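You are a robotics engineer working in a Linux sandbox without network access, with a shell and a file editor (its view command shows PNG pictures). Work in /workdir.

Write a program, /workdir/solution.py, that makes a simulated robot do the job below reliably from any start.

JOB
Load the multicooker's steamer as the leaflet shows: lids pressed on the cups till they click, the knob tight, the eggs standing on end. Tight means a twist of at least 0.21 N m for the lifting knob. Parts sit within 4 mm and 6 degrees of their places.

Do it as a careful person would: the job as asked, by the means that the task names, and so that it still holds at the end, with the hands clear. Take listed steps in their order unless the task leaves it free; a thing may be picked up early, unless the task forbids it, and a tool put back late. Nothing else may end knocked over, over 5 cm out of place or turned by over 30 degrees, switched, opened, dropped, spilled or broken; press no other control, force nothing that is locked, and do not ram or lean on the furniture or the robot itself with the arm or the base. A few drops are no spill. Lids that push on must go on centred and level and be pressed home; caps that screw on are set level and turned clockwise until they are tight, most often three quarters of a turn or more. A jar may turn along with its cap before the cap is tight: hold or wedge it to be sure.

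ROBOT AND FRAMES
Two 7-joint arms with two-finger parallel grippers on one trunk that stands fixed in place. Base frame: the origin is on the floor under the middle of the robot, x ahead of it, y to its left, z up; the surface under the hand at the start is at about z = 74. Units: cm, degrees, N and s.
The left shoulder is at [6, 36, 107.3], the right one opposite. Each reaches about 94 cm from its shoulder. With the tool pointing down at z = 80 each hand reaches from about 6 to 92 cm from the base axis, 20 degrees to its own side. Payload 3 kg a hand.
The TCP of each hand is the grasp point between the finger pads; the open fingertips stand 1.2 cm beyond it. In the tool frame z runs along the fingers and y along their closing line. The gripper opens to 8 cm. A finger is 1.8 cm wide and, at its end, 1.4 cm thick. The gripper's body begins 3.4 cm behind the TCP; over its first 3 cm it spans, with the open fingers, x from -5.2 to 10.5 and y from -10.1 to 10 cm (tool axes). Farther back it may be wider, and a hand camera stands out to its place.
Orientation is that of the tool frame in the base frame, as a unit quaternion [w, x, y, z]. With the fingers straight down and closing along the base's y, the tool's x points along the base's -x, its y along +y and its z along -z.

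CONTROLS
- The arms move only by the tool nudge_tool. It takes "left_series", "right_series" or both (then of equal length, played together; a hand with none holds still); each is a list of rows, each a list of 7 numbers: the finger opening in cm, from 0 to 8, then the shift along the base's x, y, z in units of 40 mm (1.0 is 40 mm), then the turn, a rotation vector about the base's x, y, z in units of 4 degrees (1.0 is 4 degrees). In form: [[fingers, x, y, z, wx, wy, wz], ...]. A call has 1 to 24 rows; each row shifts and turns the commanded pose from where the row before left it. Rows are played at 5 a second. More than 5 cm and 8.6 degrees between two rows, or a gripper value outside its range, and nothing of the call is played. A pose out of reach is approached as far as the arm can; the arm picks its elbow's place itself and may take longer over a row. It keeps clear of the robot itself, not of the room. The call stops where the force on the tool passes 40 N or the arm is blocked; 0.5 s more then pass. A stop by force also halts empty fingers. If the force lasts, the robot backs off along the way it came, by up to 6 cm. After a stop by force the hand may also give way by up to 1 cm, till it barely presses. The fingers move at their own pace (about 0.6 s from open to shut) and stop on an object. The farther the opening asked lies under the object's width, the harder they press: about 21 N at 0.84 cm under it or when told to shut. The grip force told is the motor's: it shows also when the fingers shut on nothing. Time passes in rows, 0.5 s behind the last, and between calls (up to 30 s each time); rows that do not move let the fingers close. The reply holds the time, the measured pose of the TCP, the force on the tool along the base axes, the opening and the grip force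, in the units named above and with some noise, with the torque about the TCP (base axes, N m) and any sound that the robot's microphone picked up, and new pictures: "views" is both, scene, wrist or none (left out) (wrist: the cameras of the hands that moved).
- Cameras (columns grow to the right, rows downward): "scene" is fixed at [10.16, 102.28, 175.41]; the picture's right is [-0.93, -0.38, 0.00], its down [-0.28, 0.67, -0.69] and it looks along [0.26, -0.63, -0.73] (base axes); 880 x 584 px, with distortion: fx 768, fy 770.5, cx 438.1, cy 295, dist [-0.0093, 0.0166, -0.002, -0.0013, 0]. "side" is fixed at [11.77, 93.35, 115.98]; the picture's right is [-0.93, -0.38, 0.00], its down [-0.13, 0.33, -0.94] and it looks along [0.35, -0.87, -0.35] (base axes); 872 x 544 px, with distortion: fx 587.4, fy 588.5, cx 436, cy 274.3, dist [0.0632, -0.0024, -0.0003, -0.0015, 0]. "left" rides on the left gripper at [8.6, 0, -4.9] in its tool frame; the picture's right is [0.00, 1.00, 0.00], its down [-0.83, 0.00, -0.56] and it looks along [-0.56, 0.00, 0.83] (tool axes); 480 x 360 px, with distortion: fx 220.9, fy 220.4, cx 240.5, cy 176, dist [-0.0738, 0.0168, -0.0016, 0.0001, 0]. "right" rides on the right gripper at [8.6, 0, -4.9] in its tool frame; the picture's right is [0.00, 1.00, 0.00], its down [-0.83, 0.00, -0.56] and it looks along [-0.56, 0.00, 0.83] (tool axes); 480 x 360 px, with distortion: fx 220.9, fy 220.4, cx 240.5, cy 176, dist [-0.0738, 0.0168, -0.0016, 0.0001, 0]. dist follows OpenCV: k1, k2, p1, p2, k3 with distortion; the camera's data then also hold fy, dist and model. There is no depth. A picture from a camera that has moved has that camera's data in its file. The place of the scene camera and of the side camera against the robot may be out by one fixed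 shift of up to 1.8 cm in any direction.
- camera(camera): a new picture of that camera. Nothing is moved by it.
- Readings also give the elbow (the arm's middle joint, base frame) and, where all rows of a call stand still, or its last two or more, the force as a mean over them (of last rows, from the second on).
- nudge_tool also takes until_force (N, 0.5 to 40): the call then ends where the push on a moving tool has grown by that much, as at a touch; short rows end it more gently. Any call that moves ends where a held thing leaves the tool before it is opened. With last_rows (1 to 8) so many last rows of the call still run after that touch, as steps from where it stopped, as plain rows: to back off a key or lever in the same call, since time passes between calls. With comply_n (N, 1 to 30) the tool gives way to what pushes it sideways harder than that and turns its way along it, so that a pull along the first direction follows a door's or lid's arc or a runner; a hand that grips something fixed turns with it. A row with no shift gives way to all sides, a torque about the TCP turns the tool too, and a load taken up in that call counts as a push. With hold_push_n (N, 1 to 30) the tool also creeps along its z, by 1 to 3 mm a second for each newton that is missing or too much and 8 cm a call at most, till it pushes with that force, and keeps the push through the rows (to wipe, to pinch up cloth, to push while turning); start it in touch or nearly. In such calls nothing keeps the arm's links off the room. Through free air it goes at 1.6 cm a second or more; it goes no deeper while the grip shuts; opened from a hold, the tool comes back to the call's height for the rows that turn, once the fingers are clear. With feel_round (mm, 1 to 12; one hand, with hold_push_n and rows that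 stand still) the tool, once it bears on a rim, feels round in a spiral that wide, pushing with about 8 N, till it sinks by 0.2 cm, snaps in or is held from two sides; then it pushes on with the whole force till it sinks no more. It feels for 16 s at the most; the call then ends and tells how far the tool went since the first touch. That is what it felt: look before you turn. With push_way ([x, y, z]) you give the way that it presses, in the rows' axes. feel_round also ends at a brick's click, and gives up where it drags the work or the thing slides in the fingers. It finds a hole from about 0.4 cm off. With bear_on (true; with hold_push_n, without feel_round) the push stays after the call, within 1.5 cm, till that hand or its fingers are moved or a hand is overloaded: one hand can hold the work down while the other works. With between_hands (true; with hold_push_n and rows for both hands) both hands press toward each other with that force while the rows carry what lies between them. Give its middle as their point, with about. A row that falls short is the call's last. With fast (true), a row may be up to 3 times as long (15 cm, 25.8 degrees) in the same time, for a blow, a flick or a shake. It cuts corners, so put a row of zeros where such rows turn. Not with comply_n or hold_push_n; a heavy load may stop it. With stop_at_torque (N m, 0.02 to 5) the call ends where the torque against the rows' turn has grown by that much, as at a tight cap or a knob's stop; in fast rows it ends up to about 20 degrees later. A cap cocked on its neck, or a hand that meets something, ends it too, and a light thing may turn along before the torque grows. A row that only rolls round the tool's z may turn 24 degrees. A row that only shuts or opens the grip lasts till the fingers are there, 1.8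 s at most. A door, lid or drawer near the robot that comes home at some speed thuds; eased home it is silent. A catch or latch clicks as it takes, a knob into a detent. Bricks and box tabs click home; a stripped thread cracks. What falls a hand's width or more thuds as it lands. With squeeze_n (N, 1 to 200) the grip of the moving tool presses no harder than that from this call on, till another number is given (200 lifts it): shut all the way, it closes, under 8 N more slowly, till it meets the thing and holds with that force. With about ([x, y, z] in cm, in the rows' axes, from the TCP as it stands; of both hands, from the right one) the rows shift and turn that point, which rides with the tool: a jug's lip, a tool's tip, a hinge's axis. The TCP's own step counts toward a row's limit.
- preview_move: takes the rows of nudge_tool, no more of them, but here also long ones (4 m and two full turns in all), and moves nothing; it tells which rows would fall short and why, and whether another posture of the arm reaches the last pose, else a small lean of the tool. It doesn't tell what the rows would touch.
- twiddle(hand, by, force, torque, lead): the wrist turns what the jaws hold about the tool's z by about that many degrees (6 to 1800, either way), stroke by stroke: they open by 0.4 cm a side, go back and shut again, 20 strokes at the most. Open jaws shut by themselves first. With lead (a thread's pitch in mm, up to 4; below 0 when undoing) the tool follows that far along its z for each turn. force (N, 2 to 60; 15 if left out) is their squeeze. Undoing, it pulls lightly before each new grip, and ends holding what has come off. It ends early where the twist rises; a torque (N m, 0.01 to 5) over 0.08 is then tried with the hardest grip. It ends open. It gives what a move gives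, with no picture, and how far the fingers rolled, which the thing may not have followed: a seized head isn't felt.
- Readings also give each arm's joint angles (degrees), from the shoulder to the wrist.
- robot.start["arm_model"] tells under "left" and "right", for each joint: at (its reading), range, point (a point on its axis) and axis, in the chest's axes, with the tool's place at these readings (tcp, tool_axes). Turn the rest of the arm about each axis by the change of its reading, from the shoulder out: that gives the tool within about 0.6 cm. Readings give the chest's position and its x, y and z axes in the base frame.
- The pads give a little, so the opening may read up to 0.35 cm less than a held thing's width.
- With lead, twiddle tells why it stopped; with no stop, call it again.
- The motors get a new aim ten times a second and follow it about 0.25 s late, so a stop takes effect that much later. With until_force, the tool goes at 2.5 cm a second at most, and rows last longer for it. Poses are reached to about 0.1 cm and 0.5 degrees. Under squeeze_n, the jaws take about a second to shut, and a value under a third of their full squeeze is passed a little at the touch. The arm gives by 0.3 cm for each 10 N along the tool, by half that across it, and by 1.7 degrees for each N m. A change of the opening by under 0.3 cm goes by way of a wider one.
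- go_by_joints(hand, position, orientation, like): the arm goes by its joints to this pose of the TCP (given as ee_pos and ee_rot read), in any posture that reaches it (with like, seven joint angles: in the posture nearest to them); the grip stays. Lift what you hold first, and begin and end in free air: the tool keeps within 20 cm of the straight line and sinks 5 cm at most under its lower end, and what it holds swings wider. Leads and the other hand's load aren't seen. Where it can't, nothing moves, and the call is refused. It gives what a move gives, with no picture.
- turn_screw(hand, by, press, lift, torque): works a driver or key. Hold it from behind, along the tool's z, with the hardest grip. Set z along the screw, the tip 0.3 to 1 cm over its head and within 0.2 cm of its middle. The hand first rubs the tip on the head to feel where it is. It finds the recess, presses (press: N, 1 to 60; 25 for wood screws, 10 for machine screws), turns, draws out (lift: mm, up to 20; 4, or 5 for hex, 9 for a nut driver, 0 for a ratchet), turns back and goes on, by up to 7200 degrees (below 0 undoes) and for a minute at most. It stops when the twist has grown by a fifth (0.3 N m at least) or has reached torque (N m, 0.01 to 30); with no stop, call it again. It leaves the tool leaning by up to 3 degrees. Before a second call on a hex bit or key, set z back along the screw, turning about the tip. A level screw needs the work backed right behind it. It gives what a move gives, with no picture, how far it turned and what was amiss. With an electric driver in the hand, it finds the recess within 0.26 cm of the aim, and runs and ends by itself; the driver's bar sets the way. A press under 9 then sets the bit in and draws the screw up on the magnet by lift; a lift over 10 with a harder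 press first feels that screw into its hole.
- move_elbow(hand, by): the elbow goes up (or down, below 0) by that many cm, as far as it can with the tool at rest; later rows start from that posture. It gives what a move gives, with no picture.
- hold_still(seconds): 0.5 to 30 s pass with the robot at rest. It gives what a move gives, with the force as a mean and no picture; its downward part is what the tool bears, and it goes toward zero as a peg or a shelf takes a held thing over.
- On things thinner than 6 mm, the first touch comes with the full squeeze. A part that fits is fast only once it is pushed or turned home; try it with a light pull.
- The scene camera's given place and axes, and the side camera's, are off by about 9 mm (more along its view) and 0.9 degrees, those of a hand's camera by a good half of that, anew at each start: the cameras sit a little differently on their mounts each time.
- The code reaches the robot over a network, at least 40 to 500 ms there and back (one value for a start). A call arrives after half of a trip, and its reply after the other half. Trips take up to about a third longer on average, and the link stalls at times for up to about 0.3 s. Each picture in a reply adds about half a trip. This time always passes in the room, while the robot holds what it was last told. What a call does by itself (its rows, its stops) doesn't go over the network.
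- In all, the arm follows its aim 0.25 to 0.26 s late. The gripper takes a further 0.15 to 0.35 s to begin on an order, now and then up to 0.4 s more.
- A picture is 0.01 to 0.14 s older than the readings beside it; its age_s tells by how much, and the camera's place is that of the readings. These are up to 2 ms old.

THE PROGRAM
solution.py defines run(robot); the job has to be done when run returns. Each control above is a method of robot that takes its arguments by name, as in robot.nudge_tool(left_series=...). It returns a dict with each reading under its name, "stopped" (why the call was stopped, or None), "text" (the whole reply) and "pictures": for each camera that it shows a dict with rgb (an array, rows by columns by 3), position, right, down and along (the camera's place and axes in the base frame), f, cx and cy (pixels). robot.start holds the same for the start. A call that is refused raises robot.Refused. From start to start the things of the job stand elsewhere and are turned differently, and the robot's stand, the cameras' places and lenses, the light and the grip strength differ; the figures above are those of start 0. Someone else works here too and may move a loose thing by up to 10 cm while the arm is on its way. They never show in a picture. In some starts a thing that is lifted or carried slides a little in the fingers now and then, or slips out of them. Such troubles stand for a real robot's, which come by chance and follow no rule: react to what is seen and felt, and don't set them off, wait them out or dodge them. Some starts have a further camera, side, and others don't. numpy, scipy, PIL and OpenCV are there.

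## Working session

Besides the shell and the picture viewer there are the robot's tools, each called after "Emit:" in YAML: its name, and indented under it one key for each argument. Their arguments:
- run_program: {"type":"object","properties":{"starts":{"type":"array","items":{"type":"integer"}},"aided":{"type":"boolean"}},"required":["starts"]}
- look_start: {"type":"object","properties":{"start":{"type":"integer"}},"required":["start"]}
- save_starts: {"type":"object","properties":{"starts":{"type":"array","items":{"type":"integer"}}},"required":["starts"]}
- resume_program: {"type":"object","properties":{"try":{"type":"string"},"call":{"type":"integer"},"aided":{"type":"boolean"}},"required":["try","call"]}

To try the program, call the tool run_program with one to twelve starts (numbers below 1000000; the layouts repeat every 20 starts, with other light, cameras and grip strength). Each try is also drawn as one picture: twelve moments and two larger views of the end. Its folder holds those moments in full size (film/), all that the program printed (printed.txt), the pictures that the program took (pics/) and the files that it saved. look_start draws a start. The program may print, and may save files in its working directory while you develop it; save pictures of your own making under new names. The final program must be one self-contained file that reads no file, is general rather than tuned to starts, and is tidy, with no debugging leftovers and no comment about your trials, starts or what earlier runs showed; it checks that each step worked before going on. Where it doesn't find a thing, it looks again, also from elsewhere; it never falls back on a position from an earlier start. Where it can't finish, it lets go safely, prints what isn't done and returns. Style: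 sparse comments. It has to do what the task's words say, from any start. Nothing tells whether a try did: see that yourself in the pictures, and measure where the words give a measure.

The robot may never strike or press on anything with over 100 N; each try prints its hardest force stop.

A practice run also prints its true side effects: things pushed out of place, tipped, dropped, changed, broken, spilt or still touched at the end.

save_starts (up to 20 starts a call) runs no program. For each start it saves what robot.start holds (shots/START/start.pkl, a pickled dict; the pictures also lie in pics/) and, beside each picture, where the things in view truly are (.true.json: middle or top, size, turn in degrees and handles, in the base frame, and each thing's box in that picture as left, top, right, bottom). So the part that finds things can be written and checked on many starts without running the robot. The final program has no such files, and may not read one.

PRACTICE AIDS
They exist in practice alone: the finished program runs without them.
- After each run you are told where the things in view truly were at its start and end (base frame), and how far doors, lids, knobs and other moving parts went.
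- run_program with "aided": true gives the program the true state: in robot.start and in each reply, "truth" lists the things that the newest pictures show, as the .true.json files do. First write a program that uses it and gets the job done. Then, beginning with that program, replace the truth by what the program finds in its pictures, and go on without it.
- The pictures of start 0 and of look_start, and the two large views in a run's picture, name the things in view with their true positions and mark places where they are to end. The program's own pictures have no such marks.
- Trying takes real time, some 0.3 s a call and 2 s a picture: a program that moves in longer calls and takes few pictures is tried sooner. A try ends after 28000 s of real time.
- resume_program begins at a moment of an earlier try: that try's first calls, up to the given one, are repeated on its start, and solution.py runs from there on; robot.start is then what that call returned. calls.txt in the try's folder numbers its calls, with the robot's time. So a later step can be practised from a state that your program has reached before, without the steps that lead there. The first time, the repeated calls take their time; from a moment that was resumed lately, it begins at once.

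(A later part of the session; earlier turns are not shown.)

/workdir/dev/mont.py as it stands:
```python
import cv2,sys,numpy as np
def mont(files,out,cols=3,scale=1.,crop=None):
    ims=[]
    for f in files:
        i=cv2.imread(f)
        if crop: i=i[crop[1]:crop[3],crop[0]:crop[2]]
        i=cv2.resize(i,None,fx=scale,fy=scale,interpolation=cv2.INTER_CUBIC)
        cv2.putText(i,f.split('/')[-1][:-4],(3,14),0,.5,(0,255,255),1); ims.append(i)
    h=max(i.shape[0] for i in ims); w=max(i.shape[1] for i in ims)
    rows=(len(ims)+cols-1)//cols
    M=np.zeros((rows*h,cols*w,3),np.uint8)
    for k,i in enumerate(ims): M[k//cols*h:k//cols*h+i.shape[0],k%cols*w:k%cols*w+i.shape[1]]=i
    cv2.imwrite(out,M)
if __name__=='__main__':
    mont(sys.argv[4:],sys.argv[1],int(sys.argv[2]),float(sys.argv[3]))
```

```bash
cd /workdir; P=runs/040_start235/pics; ls $P/*.png | sed -n 68,100p | tr '\n' ' '; python dev/mont.py /tmp/m235.png 4 1.0 $P/284_left.png $P/287_left.png $P/294_left.png $P/312_left.png $P/316_left.png $P/319_left.png $P/326_left.png $P/333_left.png $(ls $P/*.png | awk -F/ '{n=$NF+0; if (n>225 && n<284) print}' | tail -8)
```

```text
runs/040_start235/pics/294_left.png runs/040_start235/pics/312_left.png runs/040_start235/pics/316_left.png runs/040_start235/pics/319_left.png runs/040_start235/pics/326_left.png runs/040_start235/pics/333_left.png runs/040_start235/pics/337_left.png runs/040_start235/pics/341_left.png runs/040_start235/pics/345_left.png runs/040_start235/pics/348_left.png runs/040_start235/pics/356_left.png runs/040_start235/pics/359_left.png runs/040_start235/pics/366_left.png runs/040_start235/pics/374_left.png runs/040_start235/pics/377_left.png runs/040_start235/pics/380_left.png runs/040_start235/pics/384_left.png runs/040_start235/pics/387_left.png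 runs/040_start235/pics/395_left.png runs/040_start235/pics/402_left.png runs/040_start235/pics/406_left.png runs/040_start235/pics/410_left.png runs/040_start235/pics/414_left.png runs/040_start235/pics/418_left.png runs/040_start235/pics/422_left.png runs/040_start235/pics/427_left.png runs/040_start235/pics/430_left.png runs/040_start235/pics/433_left.png runs/040_start235/pics/436_left.png runs/040_start235/pics/442_left.png runs/040_start235/pics/445_left.png runs/040_start235/pics/449_left.png runs/040_start235/pics/455_right.png 
```

```bash
cd /workdir && sed -n 1,200p src/d_job.py
```

```text
# ---------------------------------------------------------------- the job

# height: of the TCP over the foot; ledge: what the fingertips must stay over; play: of the fingers on the way down.
Grip = namedtuple('Grip', 'height ledge width play squeeze')
GRIPS = {
    'cup': Grip(3.7, 0, 5.3, 2.1, 15),
    'lid': Grip(2.2, .8, 1.62, 2.4, 200),
    'sleeve': Grip(6.2, 0, 2.45, 2.4, 200),
    'rack': Grip(1.85, .4, 2.8, 2.2, 200),
    'knob': Grip(3.7, 0, 3.1, 2.1, 200),
    'egg': Grip(3.4, 0, 4.35, 1.7, 10),
}
COUNTS = {'rack': 1, 'cup': 4, 'lid': 4, 'egg': 6, 'sleeve': 1, 'knob': 1}
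# How far over its place a part first meets the steamer.
ENTRY = {'cup': 1.2, 'lid': .5, 'sleeve': 9.8, 'rack': 3., 'knob': 1., 'egg': 1.45}
TRAY_FLOOR, TRAY_TOP = .67, 2.
SAFE_FALL = 2.45
TABLE = np.array([57., 3, 0]), np.array([42, 67])
SURVEYS = [
    [((40, 44, 0, 20), (40, -14, 0, 20)), ((40, 14, 0, 20), (40, -44, 0, 20)),
     ((60, 14, 0, 8), (60, -42, 0, 8)), ((60, 42, 0, 8), (60, -14, 0, 8))],
    [((66, 30, 0, 0), (64, -28, 0, 0)), ((50, 56, 20, 15), (52, -2, 20, 15)),
     ((34, 56, 20, 28), (32, -4, 20, 28)), ((32, 28, -20, 30), (32, -28, -20, 30)),
     ((50, 0, -20, 15), (46, -56, -20, 15))],
]
Hold = namedtuple('Hold', 'cost hand grasp extra')
Plan = namedtuple('Plan', 'cost hand thing grasp goal release')


def attitudes(tilts, step, end=360):
    return [spin(yaw) @ turn([0, tilt, 0]) for tilt in tilts for yaw in range(0, end, step)]


FALLEN = {'egg': attitudes([85, 40], 30), 'sleeve': attitudes([90], 12, 180), 'cup': attitudes([90], 15),
          'knob': attitudes([90, 72], 15) + attitudes([180], 360), 'rack': attitudes([7, 16, 26], 45),
          'lid': attitudes([18, 36], 45)}


def width(held):
    """How far apart the fingers are on a thing that is given in the tool's frame."""
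    along = held.R[1, 2] ** 2
    return float(np.sqrt(GRIPS[held.kind].width ** 2 * (1 - along) + held.height ** 2 * along))


def opening(held):
    return min(width(held) + GRIPS[held.kind].play, 8.)


def resting(kind, R, level):
    thing = Thing(kind, [0, 0, 0], R)
    return raised(thing, level - thing.bottom)


def overlap(a, b):
    apart = a.middle - b.middle
    return norm(apart[:2]) < .75 * (a.radius + b.radius) and abs(apart[2]) < .4 * (a.height + b.height)


def few(plans, count):
    """The first plans of each hand."""
    return [plan for k, plan in enumerate(plans) if sum(other.hand is plan.hand for other in plans[:k]) < count]


class Job:
    def __init__(self, robot):
        self.robot = robot
        self.hands = [Hand(robot, side) for side in ('left', 'right')]
        self.table = 74.
        self.base = self.tray = self.leaflet = None
        self.loose, self.vacated, self.broken, self.blocked = [], [], [], []
        self.tight, self.fruitless = False, 0

    # ------------------------------------------------------------ room to move

    def things(self):
        return self.loose + (self.base.parts() if self.base else [])

    def obstacles(self, without=()):
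        found = [thing.columns() for thing in self.things() if thing not in without] + [[[0, 0, 1, 0]]]
        if self.tray:
            p = self.tray.world(grid(np.linspace(-8.7, 8.7, 7), np.linspace(-5.3, 5.3, 5), [TRAY_TOP]))
            found.append(np.insert(p, 2, 2.3, axis=1))
        if self.leaflet:
            p = grid(np.arange(0, 18, 2), np.linspace(-21, 21, 22), [0])
            p[:, 2] = np.minimum(1.73 * (p[:, 0] + 1.5), 28)
            found.append(np.insert(self.leaflet.world(p), 2, 1.6, axis=1))
        return np.vstack([np.insert(np.array(columns, float), 4, k, axis=1) for k, columns in enumerate(found)])

    def crowding(self, at, body, obstacles):
        points = at.world(body)
        if points[:, 2].min() < self.table + .2:
            return np.inf
        gaps = clearances(points, obstacles)
        return np.inf if gaps.min() < .1 else float((.3 * np.maximum(2.5 - gaps, 0) ** 2 / (gaps + .1)).sum())

    def levels(self, hand, poses, body, obstacles):
        """The tool's height on each stretch between the poses."""
        start, end, needs = poses[0].p, poses[-1].p, []
        beside, over, floor = (1.2, 1.8, 0) if hand.held else (2, 2.5, 5 * (norm((end - start)[:2]) > 6))
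        for at in poses:
            points = at.world(body)
            aside, above = offsets_to(points, columns_near(points, obstacles))
            needs.append(at.p[2] + over - above[aside < beside].min(initial=points[:, 2].min() - self.table - floor))
        needs = np.maximum(needs[:-1], needs[1:])
        if not hand.held:
            return np.full(len(needs), max(needs.max(), min(start[2], end[2])))
        steps = np.minimum(needs.min() + 2.5 * np.ceil((needs - needs.min()) / 2.5 - .1), needs.max())
        if hand.held.kind == 'egg':
            safe = self.table + SAFE_FALL + hand.at.p[2] - hand.load().bottom
            steps = np.where(needs < safe + over - .4, safe, needs.max())
        return ndimage.grey_closing(np.r_[start[2], steps, end[2]], 7, mode='nearest')[1:-1]

    def course(self, hand, corners, body, obstacles):
        """The cost of the way over the corners, which grows with its height, and its stops."""
        poses, bends = corners[:1], []
        for a, b in zip(corners, corners[1:]):
            count = 2 + int(norm((b.p - a.p)[:2]) / 1.5 + abs(hand.heading(b) - hand.heading(a)) / 8)
            poses += hand.between(a, b, np.arange(1, count + 1) / count)
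            bends.append(poses[-1])
        start, end, levels = corners[0], corners[-1], self.levels(hand, poses, body, obstacles)
        stops = [raised(start, max(levels[0] - start.p[2], 0))]
        for at, before, after in zip(poses[1:], levels, levels[1:]):
            if before != after or at in bends:
                stops += [raised(at, before - at.p[2]), raised(at, after - at.p[2])]
        stops += [raised(end, max(levels[-1] - end.p[2], 0)), end]
        fall = levels - self.table - (hand.at.p[2] - hand.load().bottom if hand.held else 0)
        lengths = [norm((b.p - a.p)[:2]) + angle_between(a, b) / 5 for a, b in zip(poses, poses[1:])]
        return lengths @ (fall + 10 * (fall > SAFE_FALL + .1)) + 4 * len(stops), stops

    def way(self, hand, end, gap):
        """An empty hand goes up, across and down. A load stays low, and goes round tall things rather than over."""
        body, obstacles = gripper(max(hand.gap, gap), hand.held), self.obstacles()
        if hand.held and hand.load().tilt > 45:
            # What the load was found beside needs no wider berth than it has.
            aside, above = offsets_to(hand.at.world(body), obstacles)
            obstacles[:, 2] -= np.clip(1.3 - np.where(above < 0, aside, 2).min(0), 0, 1.2)

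        def cheapest(corners, detours):
            free = [at for at in detours
                    if hand.strain(raised(at, 5)) < 3 and (np.abs(at.p - TABLE[0])[:2] < TABLE[1] - 10).all()]
            return min([corners] + [corners + [at] for at in free],
                       key=lambda option: self.course(hand, option + [end], body, obstacles)[0])

        corners, across = [hand.at], np.cross(UP, end.p - hand.at.p)
        if hand.held and norm(across) > 10:
            corners = cheapest(corners, [pose(p, hand.at.R) for p in hand.at.p + polar(7, np.arange(0, 360, 30))])
            corners = cheapest(corners, [pose(at.p + shift * unit(across), at.R) for at, shift in
                                         product(hand.between(corners[-1], end, [.5, .85]), (-14, -7, 7, 14))])
        return self.course(hand, corners + [end], body, obstacles)[1]

    def unwind(self, hand):
        hand.move(raised(hand.at, max(self.table + 29 - hand.at.p[2], 0)))
        if hand.at.p[2] > self.table + 20:
            hand.unwind()

    def park(self, hand):
        """Takes an arm out of the other's way, into a plain posture."""
        bay = pose(hand.shoulder + [26, 22 * hand.sign, -3], tool(40 * hand.sign))
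        for _ in range(3):
            if norm(hand.at.p - bay.p) > 5:
                hand.move(*self.way(hand, bay, hand.opening))
            if norm(hand.at.p - bay.p) > 5 or not hand.held and (hand.wound_up or abs(hand.joints[2]) > 25):
                self.unwind(hand)
            if norm(hand.at.p - bay.p) < 5:
                return
        raise Mishap('the %s arm could not get out of the way' % hand.side)

    def other(self, hand):
        return self.hands[hand is self.hands[0]]

    def make_room(self, hand):
        self.park(self.other(hand))
        if hand.wound_up and not hand.held:
            self.park(hand)

    def travel(self, hand, end, gap=0.):
        """Tells whether the hand got there."""
        self.make_room(hand)
        over, *rest = self.way(hand, end, gap)
        if hand.held and hand.load().bottom < self.table + 1:
            # A load that has sunk to the fingertips is left where it is, not taken higher.
            low = list(takewhile(lambda at: at.p[2] < over.p[2] + .1, rest))
            hand.move(over, *low)
            if hand.gap < width(hand.held) - .45 and hand.load().bottom < self.table + 3:
                hand.lose()
            over, rest = hand.at, rest[len(low):]
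        elif gap != hand.opening and not hand.held:
            hand.move(over)
            hand.opening = gap
        hand.move(over, *rest)
        arrived = norm(hand.at.p - end.p) < 1.5
        if hand.held and hand.wound_up and not arrived:
            self.unwind(hand)
        return arrived

    # ------------------------------------------------------------ looking

    def viewpoint(self, hand, target, distance, yaw, pitch, aside, drawback):
        """The free pose nearest to the one asked from which the hand's camera sees target, and its cost."""
```

```bash
cd /workdir && sed -n 478,960p src/d_job.py
```

```text
    @staticmethod
    def grasp_on(thing, R, headroom):
        """The tool's pose on the thing, with the fingertips at least headroom over what it rests on."""
        grip, tips, axis = GRIPS[thing.kind], grid([-.9, .9], [0], [1.25]) @ R.T, thing.R[:, 2]
        height = max(grip.height, grip.ledge + .15 - (tips @ axis).min())
        at = pose(thing.world(UP * height) if abs(R[:, 1] @ axis) < .4 else thing.middle, R)
        return raised(at, max(thing.bottom + headroom - at.p[2] - tips[:, 2].min(), 0))

    @staticmethod
    def grips(thing, goal):
        """Groups of tool attitudes for the thing, each with a cost for being far from the plain grip and a headroom."""
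        kind, heading = thing.kind, bearing(thing.R[:, 2])
        if thing.tilt > 135:
            return [(0, [tool(yaw, pitch) for yaw in range(0, 360, 20)], .35) for pitch in (55, 45)]
        if goal.tilt > 45:
            # An egg in a narrow gap is pinched with the fingertips, over the tray's and the base's rim.
            slants, headrooms = (range(-75, 91, 15), (.35, TRAY_TOP + .15)) if kind == 'egg' else ((0, 90), (.35,))
            return [(min(abs(slant), 120 - abs(slant)) / 15 + abs(pitch) / 12 + 2 * headroom,
                     [tool(heading + slant + flip, pitch) for flip in (0, 180)], headroom)
                    for slant, pitch, headroom in product(slants, range(-30, 31, 10), headrooms)]
        if kind == 'knob' and goal.p[2] > thing.bottom + 5:
            pitches = [0]
        elif thing.tilt > 20:
            pitches = range(-55, 56, 5)
        else:
            pitches = [0, 8, -8, 15, -15] + ([] if kind == 'rack' else [22, -22, 30, -30])
        if kind == 'rack':
            # The rack's hub has twelve flats, and turns in the fingers unless it is held by two of them.
            groups = [(0, thing.R, range(first, 360, 60), .35) for first in (15, 45)]
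        else:
            # An egg that leans in a hole may be taken higher up and less squarely, to keep the fingertips off the rim.
            ways = [(0, 1, .35)] + [(3, 1, 2.6), (5, .5, 2.6)] * (kind == 'egg' and 1 < thing.tilt < 45)
            groups = [(cost, spin(heading) @ turn([0, share * thing.tilt, 0]), range(0, 360, 10), headroom)
                      for cost, share, headroom in ways]
        return [(cost + abs(pitch) / 12 + (pitch / 25) ** 2, [frame @ tool(yaw, pitch) for yaw in yaws], headroom)
                for pitch, (cost, frame, yaws, headroom) in product(pitches, groups)]

    def release_pose(self, held, goal, angle):
        """The tool's pose that has the held thing at goal, turned by angle about its axis."""
        R = goal.R @ spin(angle) @ held.R.T
        at = pose(goal.p - R @ held.p, R)
        if held.kind == 'sleeve' and goal.p[2] > self.table + 1:
            return raised(at, max(self.table + 11.9 - 3.4 / max(-R[2, 2], .85) - at.p[2], 0))
        return at

    def easiest(self, hand, poses, gap, obstacles):
        """The cost of the easiest of the poses, and that pose."""
        body, best = gripper(gap), (np.inf, None)
        strains = [max(hand.strain(at), hand.strain(raised(at, 11))) for at in poses]
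        for k in np.argsort(strains):
            if strains[k] < best[0]:
                best = min(best, (strains[k] + self.crowding(poses[k], body, obstacles), poses[k]), key=lambda b: b[0])
        return best

    def best_release(self, hand, held, goal, obstacles):
        if goal.tilt > 45:
            angles = [-bearing(held.R[2])]
        else:
            angles = np.arange(0, 360, 60) if held.kind == 'rack' else np.arange(0, 360, 10) - yaw_of(held.R.T)
        poses = [self.release_pose(held, goal, angle) for angle in angles]
        return self.easiest(hand, poses, width(held) + .8, obstacles)

    def holds(self, thing, goal, obstacles):
        """Each hand's easiest grasp from each group of grips, the plainest groups first."""
        for extra, group, headroom in sorted(self.grips(thing, goal), key=lambda grips: grips[0]):
            grasps = [self.grasp_on(thing, R, headroom) for R in group
                      if R[2, 2] < -.5 and abs(R[2, 1]) < (.13 if thing.tilt > 45 else .45)]
            grasps = [at for at in grasps
                      if not any(norm(at.p - old.p) < 1 and angle_between(at, old) < 18 for old in self.blocked)]
            for hand in self.hands if grasps else []:
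                cost, grasp = self.easiest(hand, grasps, opening(grasps[0].relative(thing)), obstacles)
                if grasp:
                    yield Hold(cost + extra, hand, grasp, extra)

    def plans(self, thing, goal, without=None, holds=None):
        """Ways to take a thing to goal, the easiest first."""
        obstacles, found = self.obstacles([thing, without]), []
        for cost, hand, grasp, extra in holds or self.holds(thing, goal, obstacles):
            if found and found[0].cost < extra - 1:
                break
            more, release = self.best_release(hand, grasp.relative(thing), goal, obstacles)
            if release:
                found = sorted(found + [Plan(cost + more, hand, thing, grasp, goal, release)], key=lambda p: p.cost)
        return found

    def free_places(self, thing):
        """Places where a thing can be stood for a moment: those that parts came from."""
        obstacles, found = self.obstacles([thing]), []
        for old in self.vacated:
            if old.kind == thing.kind and old.p[2] > self.table + .3:
                if not any(overlap(old, other) for other in self.loose):
                    found.append(old)
            elif old.p[2] < self.table + .3:
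                place = Thing(thing.kind, old.p)
                if clearances(place.skin(), obstacles).min() > 2:
                    found.append(place)
        return found

    def relays(self, thing, goal):
        """Plans that stand the thing on a free place from which it is easier to take to goal."""
        for place in self.free_places(thing):
            first = few(self.plans(thing, place), 2) if norm(place.p - thing.p) > 2 or not self.steady(thing) else []
            onward = first and self.plans(place, goal, thing)
            if onward or first and not self.steady(thing):
                wobbly = thing.kind == 'egg' and not self.in_tray(place)
                extra = (onward[0].cost if onward else 30) + (12 if wobbly else 4)
                yield from (plan._replace(cost=plan.cost + extra) for plan in first)

    def layings(self, thing):
        """Plans that lay a fallen thing in the open, pointing so that it can be stood up there."""
        obstacles = self.obstacles([thing])
        holds = few(sorted(self.holds(thing, thing, obstacles), key=lambda hold: hold.cost), 5)
        places = [place for place in self.free_places(thing) if place.p[2] < self.table + .3 and holds]
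        places.sort(key=lambda at: norm(at.p - thing.p) / 10 - min(offsets_to(at.p[None], obstacles)[0].min(), 16))
        # What stands on its head need only be tipped till it falls on its side.
        tilts = {thing.tilt, 80} if thing.kind == 'egg' else {min(thing.tilt, 112)}
        for place, tilt, heading in product(places[:3], tilts, range(0, 360, 45)):
            lying = resting(thing.kind, spin(heading) @ turn([0, tilt, 0]), self.table)
            lying = lying.moved((place.p - lying.middle) * [1, 1, 0])
            first = few(self.plans(thing, lying, holds=holds), 1)
            onward = first and self.plans(lying, place, thing)
            if onward or norm(place.p - thing.p) > 8:
                yield from (plan._replace(cost=plan.cost + (onward[0].cost if onward else 50)) for plan in first)

    def route(self, things, goal):
        """The first leg of the easiest way to get one of the things to goal, if there is any."""
        direct = [plan for thing in things for plan in self.plans(thing, goal)]
        relays = (plan for thing in things for plan in self.relays(thing, goal))
        layings = (plan for thing in things if thing.tilt > 45 for plan in self.layings(thing))
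        return (self.first_in_reach([plan for plan in direct if plan.cost <= 14], goal)
                or self.first_in_reach([plan for plan in direct if plan.cost > 14] + list(relays), goal)
                or self.first_in_reach(layings, goal))

    def first_in_reach(self, plans, goal):
        for plan in few(sorted(plans, key=lambda plan: plan.cost + norm(plan.thing.p - goal.p) / 8), 10):
            grasp, release = plan.grasp, plan.release
            self.make_room(plan.hand)
            if plan.hand.reaches(raised(grasp, 8), grasp, raised(grasp, 12), raised(release, 8), release):
                return plan

    # ------------------------------------------------------------ handling

    def pick(self, plan, wary):
        """Grips the thing; declines if it is too far from where the plan has it."""
        hand, thing, grip = plan.hand, plan.thing, GRIPS[plan.thing.kind]
        wide = opening(plan.grasp.relative(thing))
        doubtful = wary or not self.steady(thing) or thing.kind == 'egg' and not (self.in_tray(thing) and thing.score)
        views = self.look_round(thing) if doubtful else []
        if not self.travel(hand, backed(plan.grasp, 12 if thing.kind == 'rack' else 7), wide):
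            raise Mishap('the %s arm fell short' % hand.side)
        views.append(hand.look())
        thing = self.spot(thing, views)

        def grasp():
            Q = turn(np.degrees(np.cross(plan.thing.R[:, 2], thing.R[:, 2])))
            if thing.kind == 'rack':
                Q = turn(thing.R[:, 2] * wrap(yaw_of((Q @ plan.thing.R).T @ thing.R), 60)) @ Q
            return pose(thing.middle + Q @ (plan.grasp.p - plan.thing.middle), Q @ plan.grasp.R)

        if norm(thing.middle - plan.thing.middle) > .6 or norm(thing.R[:, 2] - plan.thing.R[:, 2]) > .1:
            return False
        if angle_between(grasp(), plan.grasp) > 7:
            return False
        hand.settle(backed(grasp(), thing.height - grip.height + 2.2 if self.steady(thing) else 4), .2)
        if hand.lower(grasp(), 5, .4) > .5:
            self.blocked.append(plan.grasp)
            raise Mishap('the fingers met something over the %s' % thing.kind)
        views.append(hand.look())
        seen = self.refine(thing, views[-1:] if self.steady(thing) else views, slack=.2)
        if agreement(seen, views[-1:]) < .2 and thing.hidden(views[-1].eye, self.neighbours(thing)) < .5:
            raise Mishap('the %s is not between the fingers' % thing.kind)
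        thing = self.replace(thing, self.refine(seen, views, slack=.2))
        hand.settle(grasp() if self.steady(thing) else pose(grasp().p, hand.at.R), .08 if thing.kind == 'egg' else .15)
        hand.set_fingers(0., grip.squeeze)
        if abs(hand.gap - width(hand.at.relative(thing))) > .4:
            hand.set_fingers(wide)
            raise Mishap('the %s was not gripped' % thing.kind)
        self.loose.remove(thing)
        hand.held, hand.sounds = hand.at.relative(thing), ''
        hand.held.p[1] -= hand.held.middle[1]
        if self.steady(thing) and not any(norm(old.p - thing.p) < 2 for old in self.vacated):
            self.vacated.append(thing)
        return True

    def check_grip(self, hand, view):
        """Measures how the thing lies in the fingers, in case it has slid."""
        thing, axes = view.tool.carrying(hand.held), view.tool.R
        twist = 1.5 if thing.kind == 'rack' else 0
        seen = fit(thing, [view], [.05, .02, .1, .2, .5, twist], frame=axes)
        if seen.score < .5:
            wide, up, down = (1.4, 1.2, 2.6) if thing.kind == 'egg' else (.2, 0, 1.9)
            options = [thing.moved(axes[:, 0] * across - UP * depth)
                       for across, depth in product(np.arange(-wide, wide + .1, .2), np.arange(-up, down, .1))]
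            slid = fit(best_of(options, [view]), [view], [.1, .02, .1, .2, 1.5, twist], frame=axes)
            if slid.score > max(seen.score + .12, .35):
                seen = slid
        hand.held = view.tool.relative(seen)

    def carry(self, hand, goal, entry):
        """Takes the held thing to just over goal() and returns the tool's pose for setting it down."""
        def aligned(release):
            now = release.carrying(hand.held)
            angle = yaw_of(goal().R.T @ now.R)
            return self.release_pose(hand.held, goal(), angle - wrap(angle, 60) * (now.kind == 'rack'))

        for _ in range(3):
            _, release = self.best_release(hand, hand.held, goal(), self.obstacles())
            if not (release and self.travel(hand, self.hovering(hand, release, goal(), entry + 2.5))):
                break
            view = hand.look()
            self.check_grip(hand, view)
            if hand.held.kind != 'rack' and norm((goal().p - self.base.p)[:2]) < 9:
                if not self.follow_base(view, [hand.load()] + self.loose):
                    self.find_base()
                    continue
            at = aligned(release)
            if angle_between(at, release) < 5 and norm((at.p - release.p)[:2]) < 1:
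                hand.settle(self.hovering(hand, at, goal(), entry + .5), .12)
                return at
        raise Mishap('the %s could not be brought over its place' % hand.held.kind)

    @staticmethod
    def hovering(hand, at, goal, height):
        return raised(at, goal.p[2] + height - at.carrying(hand.held).p[2])

    def arrived(self, hand, at, goal, within):
        """Whether the held thing is down at goal. If the tool isn't at its height, the thing may have slid."""
        if abs(hand.at.p[2] - at.p[2]) > within:
            self.check_grip(hand, hand.look())
        return abs(hand.load().middle[2] - goal.middle[2]) < within

    def seat(self, hand, at):
        """Lets the held thing find its seat; tells whether it rests at the right height."""
        goal = at.carrying(hand.held)
        hand.lower(raised(at, -.6), 2.5, .15, 2.6)
        hand.nestle(at.p[2] - .5)
        if hand.at.p[2] > at.p[2] + .5 and hand.held.kind != 'egg':
            hand.feel_round()
        return self.arrived(hand, at, goal, .5)

    def press_lid(self, hand, at):
        hand.sounds = ''
        hand.lower(at, 4, .1, .7)
        for force in (12, 20, 28):
            if 'snap' not in hand.sounds:
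                hand.creep(raised(at, -1), force, .1)
        return abs(hand.at.p[2] - at.p[2]) < (.5 if 'snap' in hand.sounds else .12)

    def slide_on(self, hand, at):
        """Lowers the sleeve or the rack over the stud and down the post."""
        goal = at.carrying(hand.held)
        over = raised(at, self.table + 10.5 - goal.p[2])
        if hand.lower(over, 4, .25) > .4:
            return False
        hand.settle(over, .08)
        end = raised(at, -.5 * (hand.held.kind == 'rack'))
        hand.lower(end, 5, .25, .7)
        if hand.at.p[2] > over.p[2] - .8:
            hand.feel_round()
        if hand.at.p[2] > at.p[2] + .3:
            hand.lower(pose([*hand.at.p[:2], end.p[2]], hand.at.R), 8, .15, .7)
        return self.arrived(hand, at, goal, .75)

    @staticmethod
    def start_thread(hand, at):
        """Turns the knob onto the stud without letting go; tells whether it then stands a light pull."""
        if hand.lower(at, 3, .1, .85) > .85:
            hand.feel_round()
        hand.nestle(at.p[2])
        hand.follow(hand.turning(72, 8), hold_push_n=4, comply_n=2, push_way=[0, 0, -1])
        level = hand.at.p[2]
        hand.rest(8, hold_push_n=4, comply_n=1, push_way=[0, 0, 1])
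        return hand.at.p[2] - level < .6

    def screw_on(self, hand, at):
        if not self.start_thread(hand, at):
            return False
        hand.rest(3, hold_push_n=1, push_way=[0, 0, -1])
        hand.held = None
        for _ in range(2):
            hand.screw(at, .26)
            hand.set_fingers(0.)
            hand.follow(hand.turning(15, 1), stop_at_torque=.24)
            self.tight = 'torque' in (hand.reply['stopped'] or '')
            if self.tight or hand.gap < 2:
                break
        return True

    def let_go(self, hand, kind):
        gap, hand.held = width(hand.held) if hand.held else GRIPS[kind].width, None
        hand.set_fingers(gap + .8, GRIPS[kind].squeeze)
        hand.move(raised(hand.at, 12 if kind == 'rack' else 8))

    def set_down(self, hand, place):
        standing = self.seat(hand, self.carry(hand, lambda: place, 1.5))
        self.let_go(hand, place.kind)
        if standing:
            self.loose.append(Thing(place.kind, place.p, place.R))
        else:
            self.search(place.kind, place.p)

    def put_aside(self, hand):
        """Puts the held thing on the nearest free place, or else straight down."""
        thing = hand.load()
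        for place in sorted(self.free_places(thing), key=lambda place: norm(place.p - thing.p)):
            if self.best_release(hand, hand.held, place, self.obstacles())[1]:
                return self.set_down(hand, place)
        hand.lower(raised(hand.at, self.table - thing.p[2] - .5), 3, .3)
        hand.dropped = hand.load()
        self.let_go(hand, thing.kind)

    def examine(self, goal, views):
        """The part at or just over its place, as the views show it."""
        others = self.neighbours(goal)
        guess = best_of([raised(goal, height) for height in np.arange(0, 1.3, .2)], views, others)
        if goal.kind == 'egg' and len(views) > 1:
            return fit(guess, views, [.2, .2, .2, 20, 20, 0], others, reaches=(4, 3, 2, 1.5, 1.5, 1.5, 1.5))
        return fit(guess, views, [.2, .2, .1, 2, 2, 3 * (goal.kind == 'rack')], others, reaches=(6, 4, 2.5, 1.5, 1.5))

    @staticmethod
    def seated(seen, goal, tilt=5):
        return seen.score > .3 and norm(seen.middle - goal.middle) < .35 and seen.tilt < tilt

    def confirm(self, views, place):
        """Looks at a part that was let go. It counts as loaded only if it sits right."""
        if not self.follow_base(views[0], [self.base.carrying(place)] + self.loose) and place.kind != 'rack':
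            self.find_base()
        goal = self.base.carrying(place)
        seen = self.examine(goal, views)
        for yaws in (45, -45), (90, 0):
            if place.kind == 'egg' and len(views) == 1 or not self.seated(seen, goal, 3):
                views += self.look_round(goal, yaws)
                seen = self.examine(goal, views)
        if not self.seated(seen, goal):
            if self.shows(seen, views):
                self.loose.append(seen)
            else:
                self.search(place.kind, goal.p)
            raise Mishap('the %s does not sit right' % place.kind)
        p = np.r_[seen.p[:2], goal.p[2]] if place.kind == 'cup' else goal.p
        R = spin(yaw_of(seen.R)) if place.kind == 'rack' else goal.R
        self.base.load.append(self.base.relative(Thing(place.kind, p, R)))
        return seen

    def deliver(self, hand, place):
        kind, goal = place.kind, self.base.carrying(place)
        if kind == 'knob' and norm(hand.load().p - goal.p) < .9:
            at = self.hovering(hand, hand.at, goal, 0)
        else:
            at = self.carry(hand, lambda: self.base.carrying(place), ENTRY[kind])
        insert = {'lid': self.press_lid, 'sleeve': self.slide_on, 'rack': self.slide_on, 'knob': self.screw_on}
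        if not insert.get(kind, self.seat)(hand, at):
            hand.move(raised(hand.at, at.p[2] + ENTRY[kind] + 2 - hand.at.p[2]))
            if kind == 'rack':
                # If the steamer is where it should be, the post's corners may lie the other way.
                before = self.base
                self.find_base()
                if norm(before.p - self.base.p) < .3:
                    place.R = spin(30) @ place.R
            raise Mishap('the %s did not go into its place' % kind)
        self.let_go(hand, kind)
        self.confirm([hand.look()], place)

    # ------------------------------------------------------------ the order of things

    def places(self):
        """The parts' places on the base, in the leaflet's order, as far as they are known by now."""
        cups, racks = ([t for t in self.base.load if t.kind == kind] for kind in ('cup', 'rack'))
        places = [Thing('cup', seat) for seat in sorted(SEATS, key=lambda seat: -self.base.world(seat)[0])]
        places += [Thing('lid', cup.p + UP * 3.7) for cup in cups]
        places += [Thing('sleeve', UP * 1.6), Thing('rack', UP * 8.4), Thing('knob', UP * 10.4)]
        for rack in racks:
            holes = rack.world(HOLES - UP * 1.05)
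            far = int(np.linalg.norm(self.base.world(holes) - self.hands[1].shoulder, axis=1).argmax())
            order = (far + np.array([0, 1, -1, 2, -2, 3])) % 6
            places += [Thing('egg', holes[k], rack.R @ spin(60 * k)) for k in order]
        return [at for at in places if not any(t.kind == at.kind and overlap(t, at) for t in self.base.load)]

    def recover(self, failures):
        """Gets empty hands clear after a mishap and looks for what they dropped; now and then starts afresh."""
        for hand in self.hands:
            if hand.held and failures % 3 == 0:
                self.put_aside(hand)
            if not hand.held and hand.at.p[2] < self.table + 16:
                hand.set_fingers(hand.opening or min(hand.gap + .8, 8.))
                hand.move(raised(hand.at, 7))
            if hand.dropped:
                thing, hand.dropped = hand.dropped, None
                if 'crash' in hand.sounds:
                    self.broken.append(thing.kind)
                else:
                    self.search(thing.kind, thing.middle)
        if failures % 3 == 0:
            self.review()

    def attempt(self, place, wary):
        hand = next((hand for hand in self.hands if hand.held), None)
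        if not hand:
            things = [thing for thing in self.loose if thing.kind == place.kind]
            if not things:
                return self.search(place.kind, self.base.p)
            goal = self.base.carrying(place)
            for thing in things:
                if self.seated(thing, goal) and place.kind not in ('lid', 'knob'):
                    self.loose.remove(thing)
                    return self.base.load.append(self.base.relative(thing) if place.kind == 'rack' else place)
            plan = self.route(things, goal)
            if not plan:
                for thing in things:
                    close = [] if self.steady(thing) else self.look_round(thing)
                    if close:
                        self.spot(thing, close)
                raise Mishap('no way was found to move the %s' % place.kind)
            if not self.pick(plan, wary):
                return
            hand = plan.hand
            if plan.goal is not goal:
                return self.set_down(hand, plan.goal)
        self.deliver(hand, place)

    def install(self, place):
        count, failures, shaken, self.fruitless = len(self.base.load), 0, False, 0
        for _ in range(18):
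            try:
                if shaken:
                    self.recover(failures)
                    shaken = False
                none_left = COUNTS[place.kind] - self.broken.count(place.kind) == self.loaded(place.kind)
                if none_left or failures > 9 or self.fruitless > 1:
                    break
                self.attempt(place, failures > 1)
            except Mishap as mishap:
                print('Trying again: %s.' % mishap)
                failures, shaken = failures + 1, True
            if len(self.base.load) > count:
                return
        raise Mishap('the %s could not be put in its place' % place.kind)

    def inspect(self):
        """Looks over the eggs once more; those that have been disturbed count as loose again."""
        views = [view for yaw in (40, -40) for view in self.look_at(self.base.world(UP * 10), 20, yaw, 20)]
        if views and self.follow_base(views[0], self.loose):
            for place in [thing for thing in self.base.load if thing.kind == 'egg']:
                goal = self.base.carrying(place)
                if not self.seated(self.examine(goal, views), goal, 7):
                    self.base.load.remove(place)
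                    try:
                        self.confirm(views[-1:], place)
                    except Mishap as mishap:
                        print('Trying again: %s.' % mishap)

    def work(self):
        self.explore()
        for _ in range(3):
            while self.places():
                self.install(self.places()[0])
            self.inspect()
            if not self.places():
                break

    def finish(self):
        """Puts down whatever is still held, takes the hands away and tells what is not done."""
        for hand in self.hands:
            try:
                if hand.held:
                    self.put_aside(hand)
                self.park(hand)
            except Mishap as mishap:
                print('Could not tidy up: %s.' % mishap)
        undone = ['%d %s(s) not in place' % (count - self.loaded(kind), kind) for kind, count in COUNTS.items()
                  if self.loaded(kind) < count]
        undone += ['knob not tight'] * (not self.tight) + ['%s broken' % kind for kind in self.broken]
        print('Not done: %s.' % ', '.join(undone) if undone else 'The steamer is loaded.')


def run(robot):
    job = Job(robot)
    try:
        job.work()
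    except Mishap as mishap:
        print('Giving up: %s.' % mishap)
    job.finish()
```

```bash
cd /workdir && P=runs/040_start235/pics; python dev/mont.py /tmp/m235.png 3 1.0 $P/345_left.png $P/348_left.png $P/356_left.png $P/359_left.png $P/366_left.png $P/384_left.png; sed -n 285,312p runs/040_start235/calls.txt; cat $P/348_left.json; echo; cat src/c_motion.py | sed -n '/^class Hand/,$p' | head -230
```

```text
285 825.2 s nudge_tool
286 827.0 s nudge_tool
287 827.8 s nudge_tool
288 828.3 s preview_move
289 829.5 s nudge_tool
290 832.8 s nudge_tool
291 833.6 s nudge_tool
292 833.9 s preview_move
293 839.3 s nudge_tool
294 840.1 s nudge_tool
295 840.9 s nudge_tool
296 842.5 s preview_move
297 843.7 s nudge_tool
298 849.8 s nudge_tool
299 850.6 s nudge_tool
300 852.9 s nudge_tool
301 856.5 s nudge_tool
302 857.8 s nudge_tool
303 860.5 s nudge_tool
304 863.8 s nudge_tool
305 865.1 s nudge_tool
306 866.7 s nudge_tool
307 867.9 s preview_move
308 870.0 s nudge_tool
309 870.9 s nudge_tool
310 872.8 s nudge_tool
311 875.8 s nudge_tool
312 876.6 s nudge_tool
{"position": [64.13, 0.11, 81.53], "right": [0.8659, 0.5002, -0.002], "down": [0.3718, -0.641, 0.6714], "along": [0.3346, -0.5822, -0.741], "f": 220.9, "cx": 240.5, "cy": 176.0, "fy": 220.4, "dist": [-0.0738, 0.0168, -0.0016, 0.0001, 0], "model": "radial", "age_s": 0.05}
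class Hand:
    def __init__(self, robot, side):
        self.robot, self.side, self.sign = robot, side, 1 if side == 'left' else -1
        self.shoulder = np.array([6., 36. * self.sign, 107.3])
        self.opening, self.sounds = 8., ''
        self.held = self.dropped = None
        self.mount, self.wood = np.zeros(6), np.zeros(3, np.float32)
        self.read(robot.start)

    def read(self, reply):
        w, x, y, z = reply[self.side + '_ee_rot']
        self.at = pose(reply[self.side + '_ee_pos'], Rotation.from_quat([x, y, z, w]).as_matrix())
        self.gap, self.joints, self.reply = reply[self.side + '_finger_gap'], reply[self.side + '_joint angles'], reply
        self.sounds += str(reply.get('heard') or '')

    def call(self, control, **arguments):
        """Returns why the call was stopped, if it was."""
        try:
            self.read(getattr(self.robot, control)(**arguments))
        except self.robot.Refused as refusal:
            raise Mishap('a move was refused (%s)' % refusal)
        stop = self.reply['stopped'] or ''
        if self.held and ('left the tool' in stop or self.gap < GRIPS[self.held.kind].width * .6):
            self.lose()
        return stop

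    def lose(self):
        self.dropped, self.held = self.load(), None
        raise Mishap('the %s slipped out of the fingers' % self.dropped.kind)

    def load(self):
        return self.at.carrying(self.held)

    def heading(self, at):
        """The tool's yaw, counted so that the wrist's stop is never crossed."""
        middle = bearing(at.p - self.shoulder) - 45 * self.sign
        return middle + wrap(yaw_of(at.R) - middle)

    def strain(self, at):
        """How awkward a pose is for the arm; infinite out of reach."""
        inward = at.local(self.shoulder) * [1, 1, 0]
        wrist = at.world(8.8 * unit(inward) - 20.7 * UP) - self.shoulder
        span, twist = norm(wrist), (self.heading(at) - bearing(at.p - self.shoulder)) * self.sign
        if not (19.5 < span < 71 and -190 < twist < 100):
            return np.inf
        droop = np.arccos((span ** 2 + 39.3 ** 2 - 32.7 ** 2) / (2 * 39.3 * span)) - np.arcsin(wrist[2] / span)
        ahead, aside, up = at.R[:, 2] @ spin(bearing(wrist)) @ turn([0, np.degrees(droop) + 12, 0])
        bend = bearing([ahead, -up])
        # With the tool nearly in line with the forearm, a small lean to the side flips the wrist.
        flip = max(12 - bend, 0) * min(1.5 * abs(aside), .25) + max(-bend, 0) / 15
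        across = max(-self.sign * at.p[1], 0)
        return (max(span - 66, 27 - span, 0) / 3) ** 2 + ((twist + 10) / 90) ** 2 + (across / 20) ** 3 + flip ** 2

    @property
    def wound_up(self):
        return abs(self.joints[2]) > 65 or abs(self.joints[4]) > 75

    def between(self, a, b, fractions):
        """Poses on the way from a to b; the way bends round the shoulder."""
        first, last = self.heading(a), self.heading(b)
        lean = spin(-first) @ a.R
        change = turn_of(spin(-last) @ b.R @ lean.T)
        nearest = min(norm((a.p - self.shoulder)[:2]), norm((b.p - self.shoulder)[:2]), 34)
        poses = []
        for t in fractions:
            p = a.p + t * (b.p - a.p)
            out = (p - self.shoulder) * [1, 1, 0]
            poses.append(pose(p + unit(out) * max(nearest - norm(out), 0),
                              spin(first + t * (last - first)) @ turn(t * change) @ lean))
        return poses

    def eased(self, a, b):
        t = np.linspace(0, 1, 21)
        rows = np.array(self.rows(self.between(a, b, t), a))
        shifts, turns = np.linalg.norm(rows[:, 1:4], axis=1), np.linalg.norm(rows[:, 4:], axis=1)
        time = np.cumsum(np.maximum(shifts / (.45 if self.held else 1), turns / 1.85))
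        s = np.linspace(0, 1, 3 + int(1.5 * time[-1]))[1:]
        return self.between(a, b, np.interp(s * s * (3 - 2 * s) * time[-1], time, t)) if time[-1] > .005 else []

    def rows(self, poses, start=None):
        return [[float(x) for x in (self.opening, *(b.p - a.p) / 4, *turn_of(b.R @ a.R.T) / 4)]
                for a, b in zip([start or self.at] + poses, poses)]

    def follow(self, poses, **options):
        """Plays the poses, one a row; tells whether it got through without a stop."""
        rows = self.rows(poses)
        return not any(self.call('nudge_tool', **{self.side + '_series': rows[k:k + 24]}, **options)
                       for k in range(0, len(rows), 24))

    def rest(self, rows, **options):
        self.follow([self.at] * rows, **options)

    def look(self):
        self.rest(1, views='wrist')
        return View(self.reply, self.side, self.mount, self.wood)

    def move(self, *stops):
        poses = [p for a, b in zip((self.at,) + stops, stops) for p in self.eased(a, b)]
        if poses and not self.follow(poses + [stops[-1]]):
            raise Mishap('the %s arm was stopped on its way' % self.side)

    def settle(self, target, within):
        """Corrects the pose, but not against resistance."""
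        for _ in range(4):
            if norm((target.p - self.at.p) * [1, 1, .5]) < within and angle_between(target, self.at) < 8 * within:
                break
            if not self.follow(self.eased(self.at, target) + [target], until_force=8):
                break

    def reaches(self, *stops):
        fractions = np.linspace(0, 1, 1 + 24 // len(stops))[1:]
        poses = [p for a, b in zip((self.at,) + stops, stops) for p in self.between(a, b, fractions)]
        try:
            return 'fall short' not in self.robot.preview_move(**{self.side + '_series': self.rows(poses)})['text']
        except self.robot.Refused:
            return True

    def unwind(self):
        """Returns to a plain posture, with the tool where it is."""
        azimuth = bearing(self.at.p - self.shoulder)
        self.call('go_by_joints', hand=self.side, position=self.reply[self.side + '_ee_pos'],
                  orientation=self.reply[self.side + '_ee_rot'],
                  like=[self.sign * -azimuth, -30, 0, 155, 0, 55, self.sign * (self.heading(self.at) - azimuth)])

    def creep(self, target, force, step):
        """Goes straight to target until the push grows by force; tells whether it got there."""
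        count = 1 + int(norm(target.p - self.at.p) / step + angle_between(target, self.at) / 4)
        return self.follow(self.between(self.at, target, np.arange(1, count + 1) / count), until_force=force)

    def lower(self, target, force, step, enough=.15):
        """Creeps down to target, past mere grazes; tells how far over it the tool ends."""
        for attempt in range(5):
            before = self.at.p[2]
            arrived = self.creep(target, force, step)
            if arrived or self.at.p[2] - target.p[2] < enough or (attempt and before - self.at.p[2] < .15):
                break
            step = min(step, .15)
        return self.at.p[2] - target.p[2]

    def nestle(self, floor):
        """Pushes down lightly and gives way sideways, till the held part has centred itself."""
        for attempt in range(4):
            before = self.at.p[2]
            self.rest(8, hold_push_n=4, comply_n=1, push_way=[0, 0, -1])
            if before - self.at.p[2] < .1 or self.at.p[2] < floor:
                break

    def feel_round(self):
        self.rest(3, hold_push_n=8, feel_round=3, push_way=[0, 0, -1])

    def set_fingers(self, opening, squeeze=200):
        self.opening = opening
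        self.rest(2, squeeze_n=squeeze)

    def turning(self, angle, step):
        """Poses that turn the tool clockwise where it is."""
        return [pose(self.at.p, spin(-a) @ self.at.R) for a in range(step, angle + 1, step)]

    def screw(self, start, torque):
        """Turns a screw cap up to the torque, then takes the open hand back to start's heading."""
        any(self.call('twiddle', hand=self.side, by=1080, force=15, lead=1, torque=torque) for _ in range(3))
        self.opening = max(self.gap, 4.8)
        self.rest(1)
        rough = self.sign * (self.joints[6] - self.joints[0] - self.joints[2])
        back = self.heading(start) - rough - wrap(yaw_of(self.at.R) - rough)
        self.follow([pose(self.at.p, spin(a) @ self.at.R) for a in np.linspace(0, back, 2 + int(abs(back) / 8))])
```

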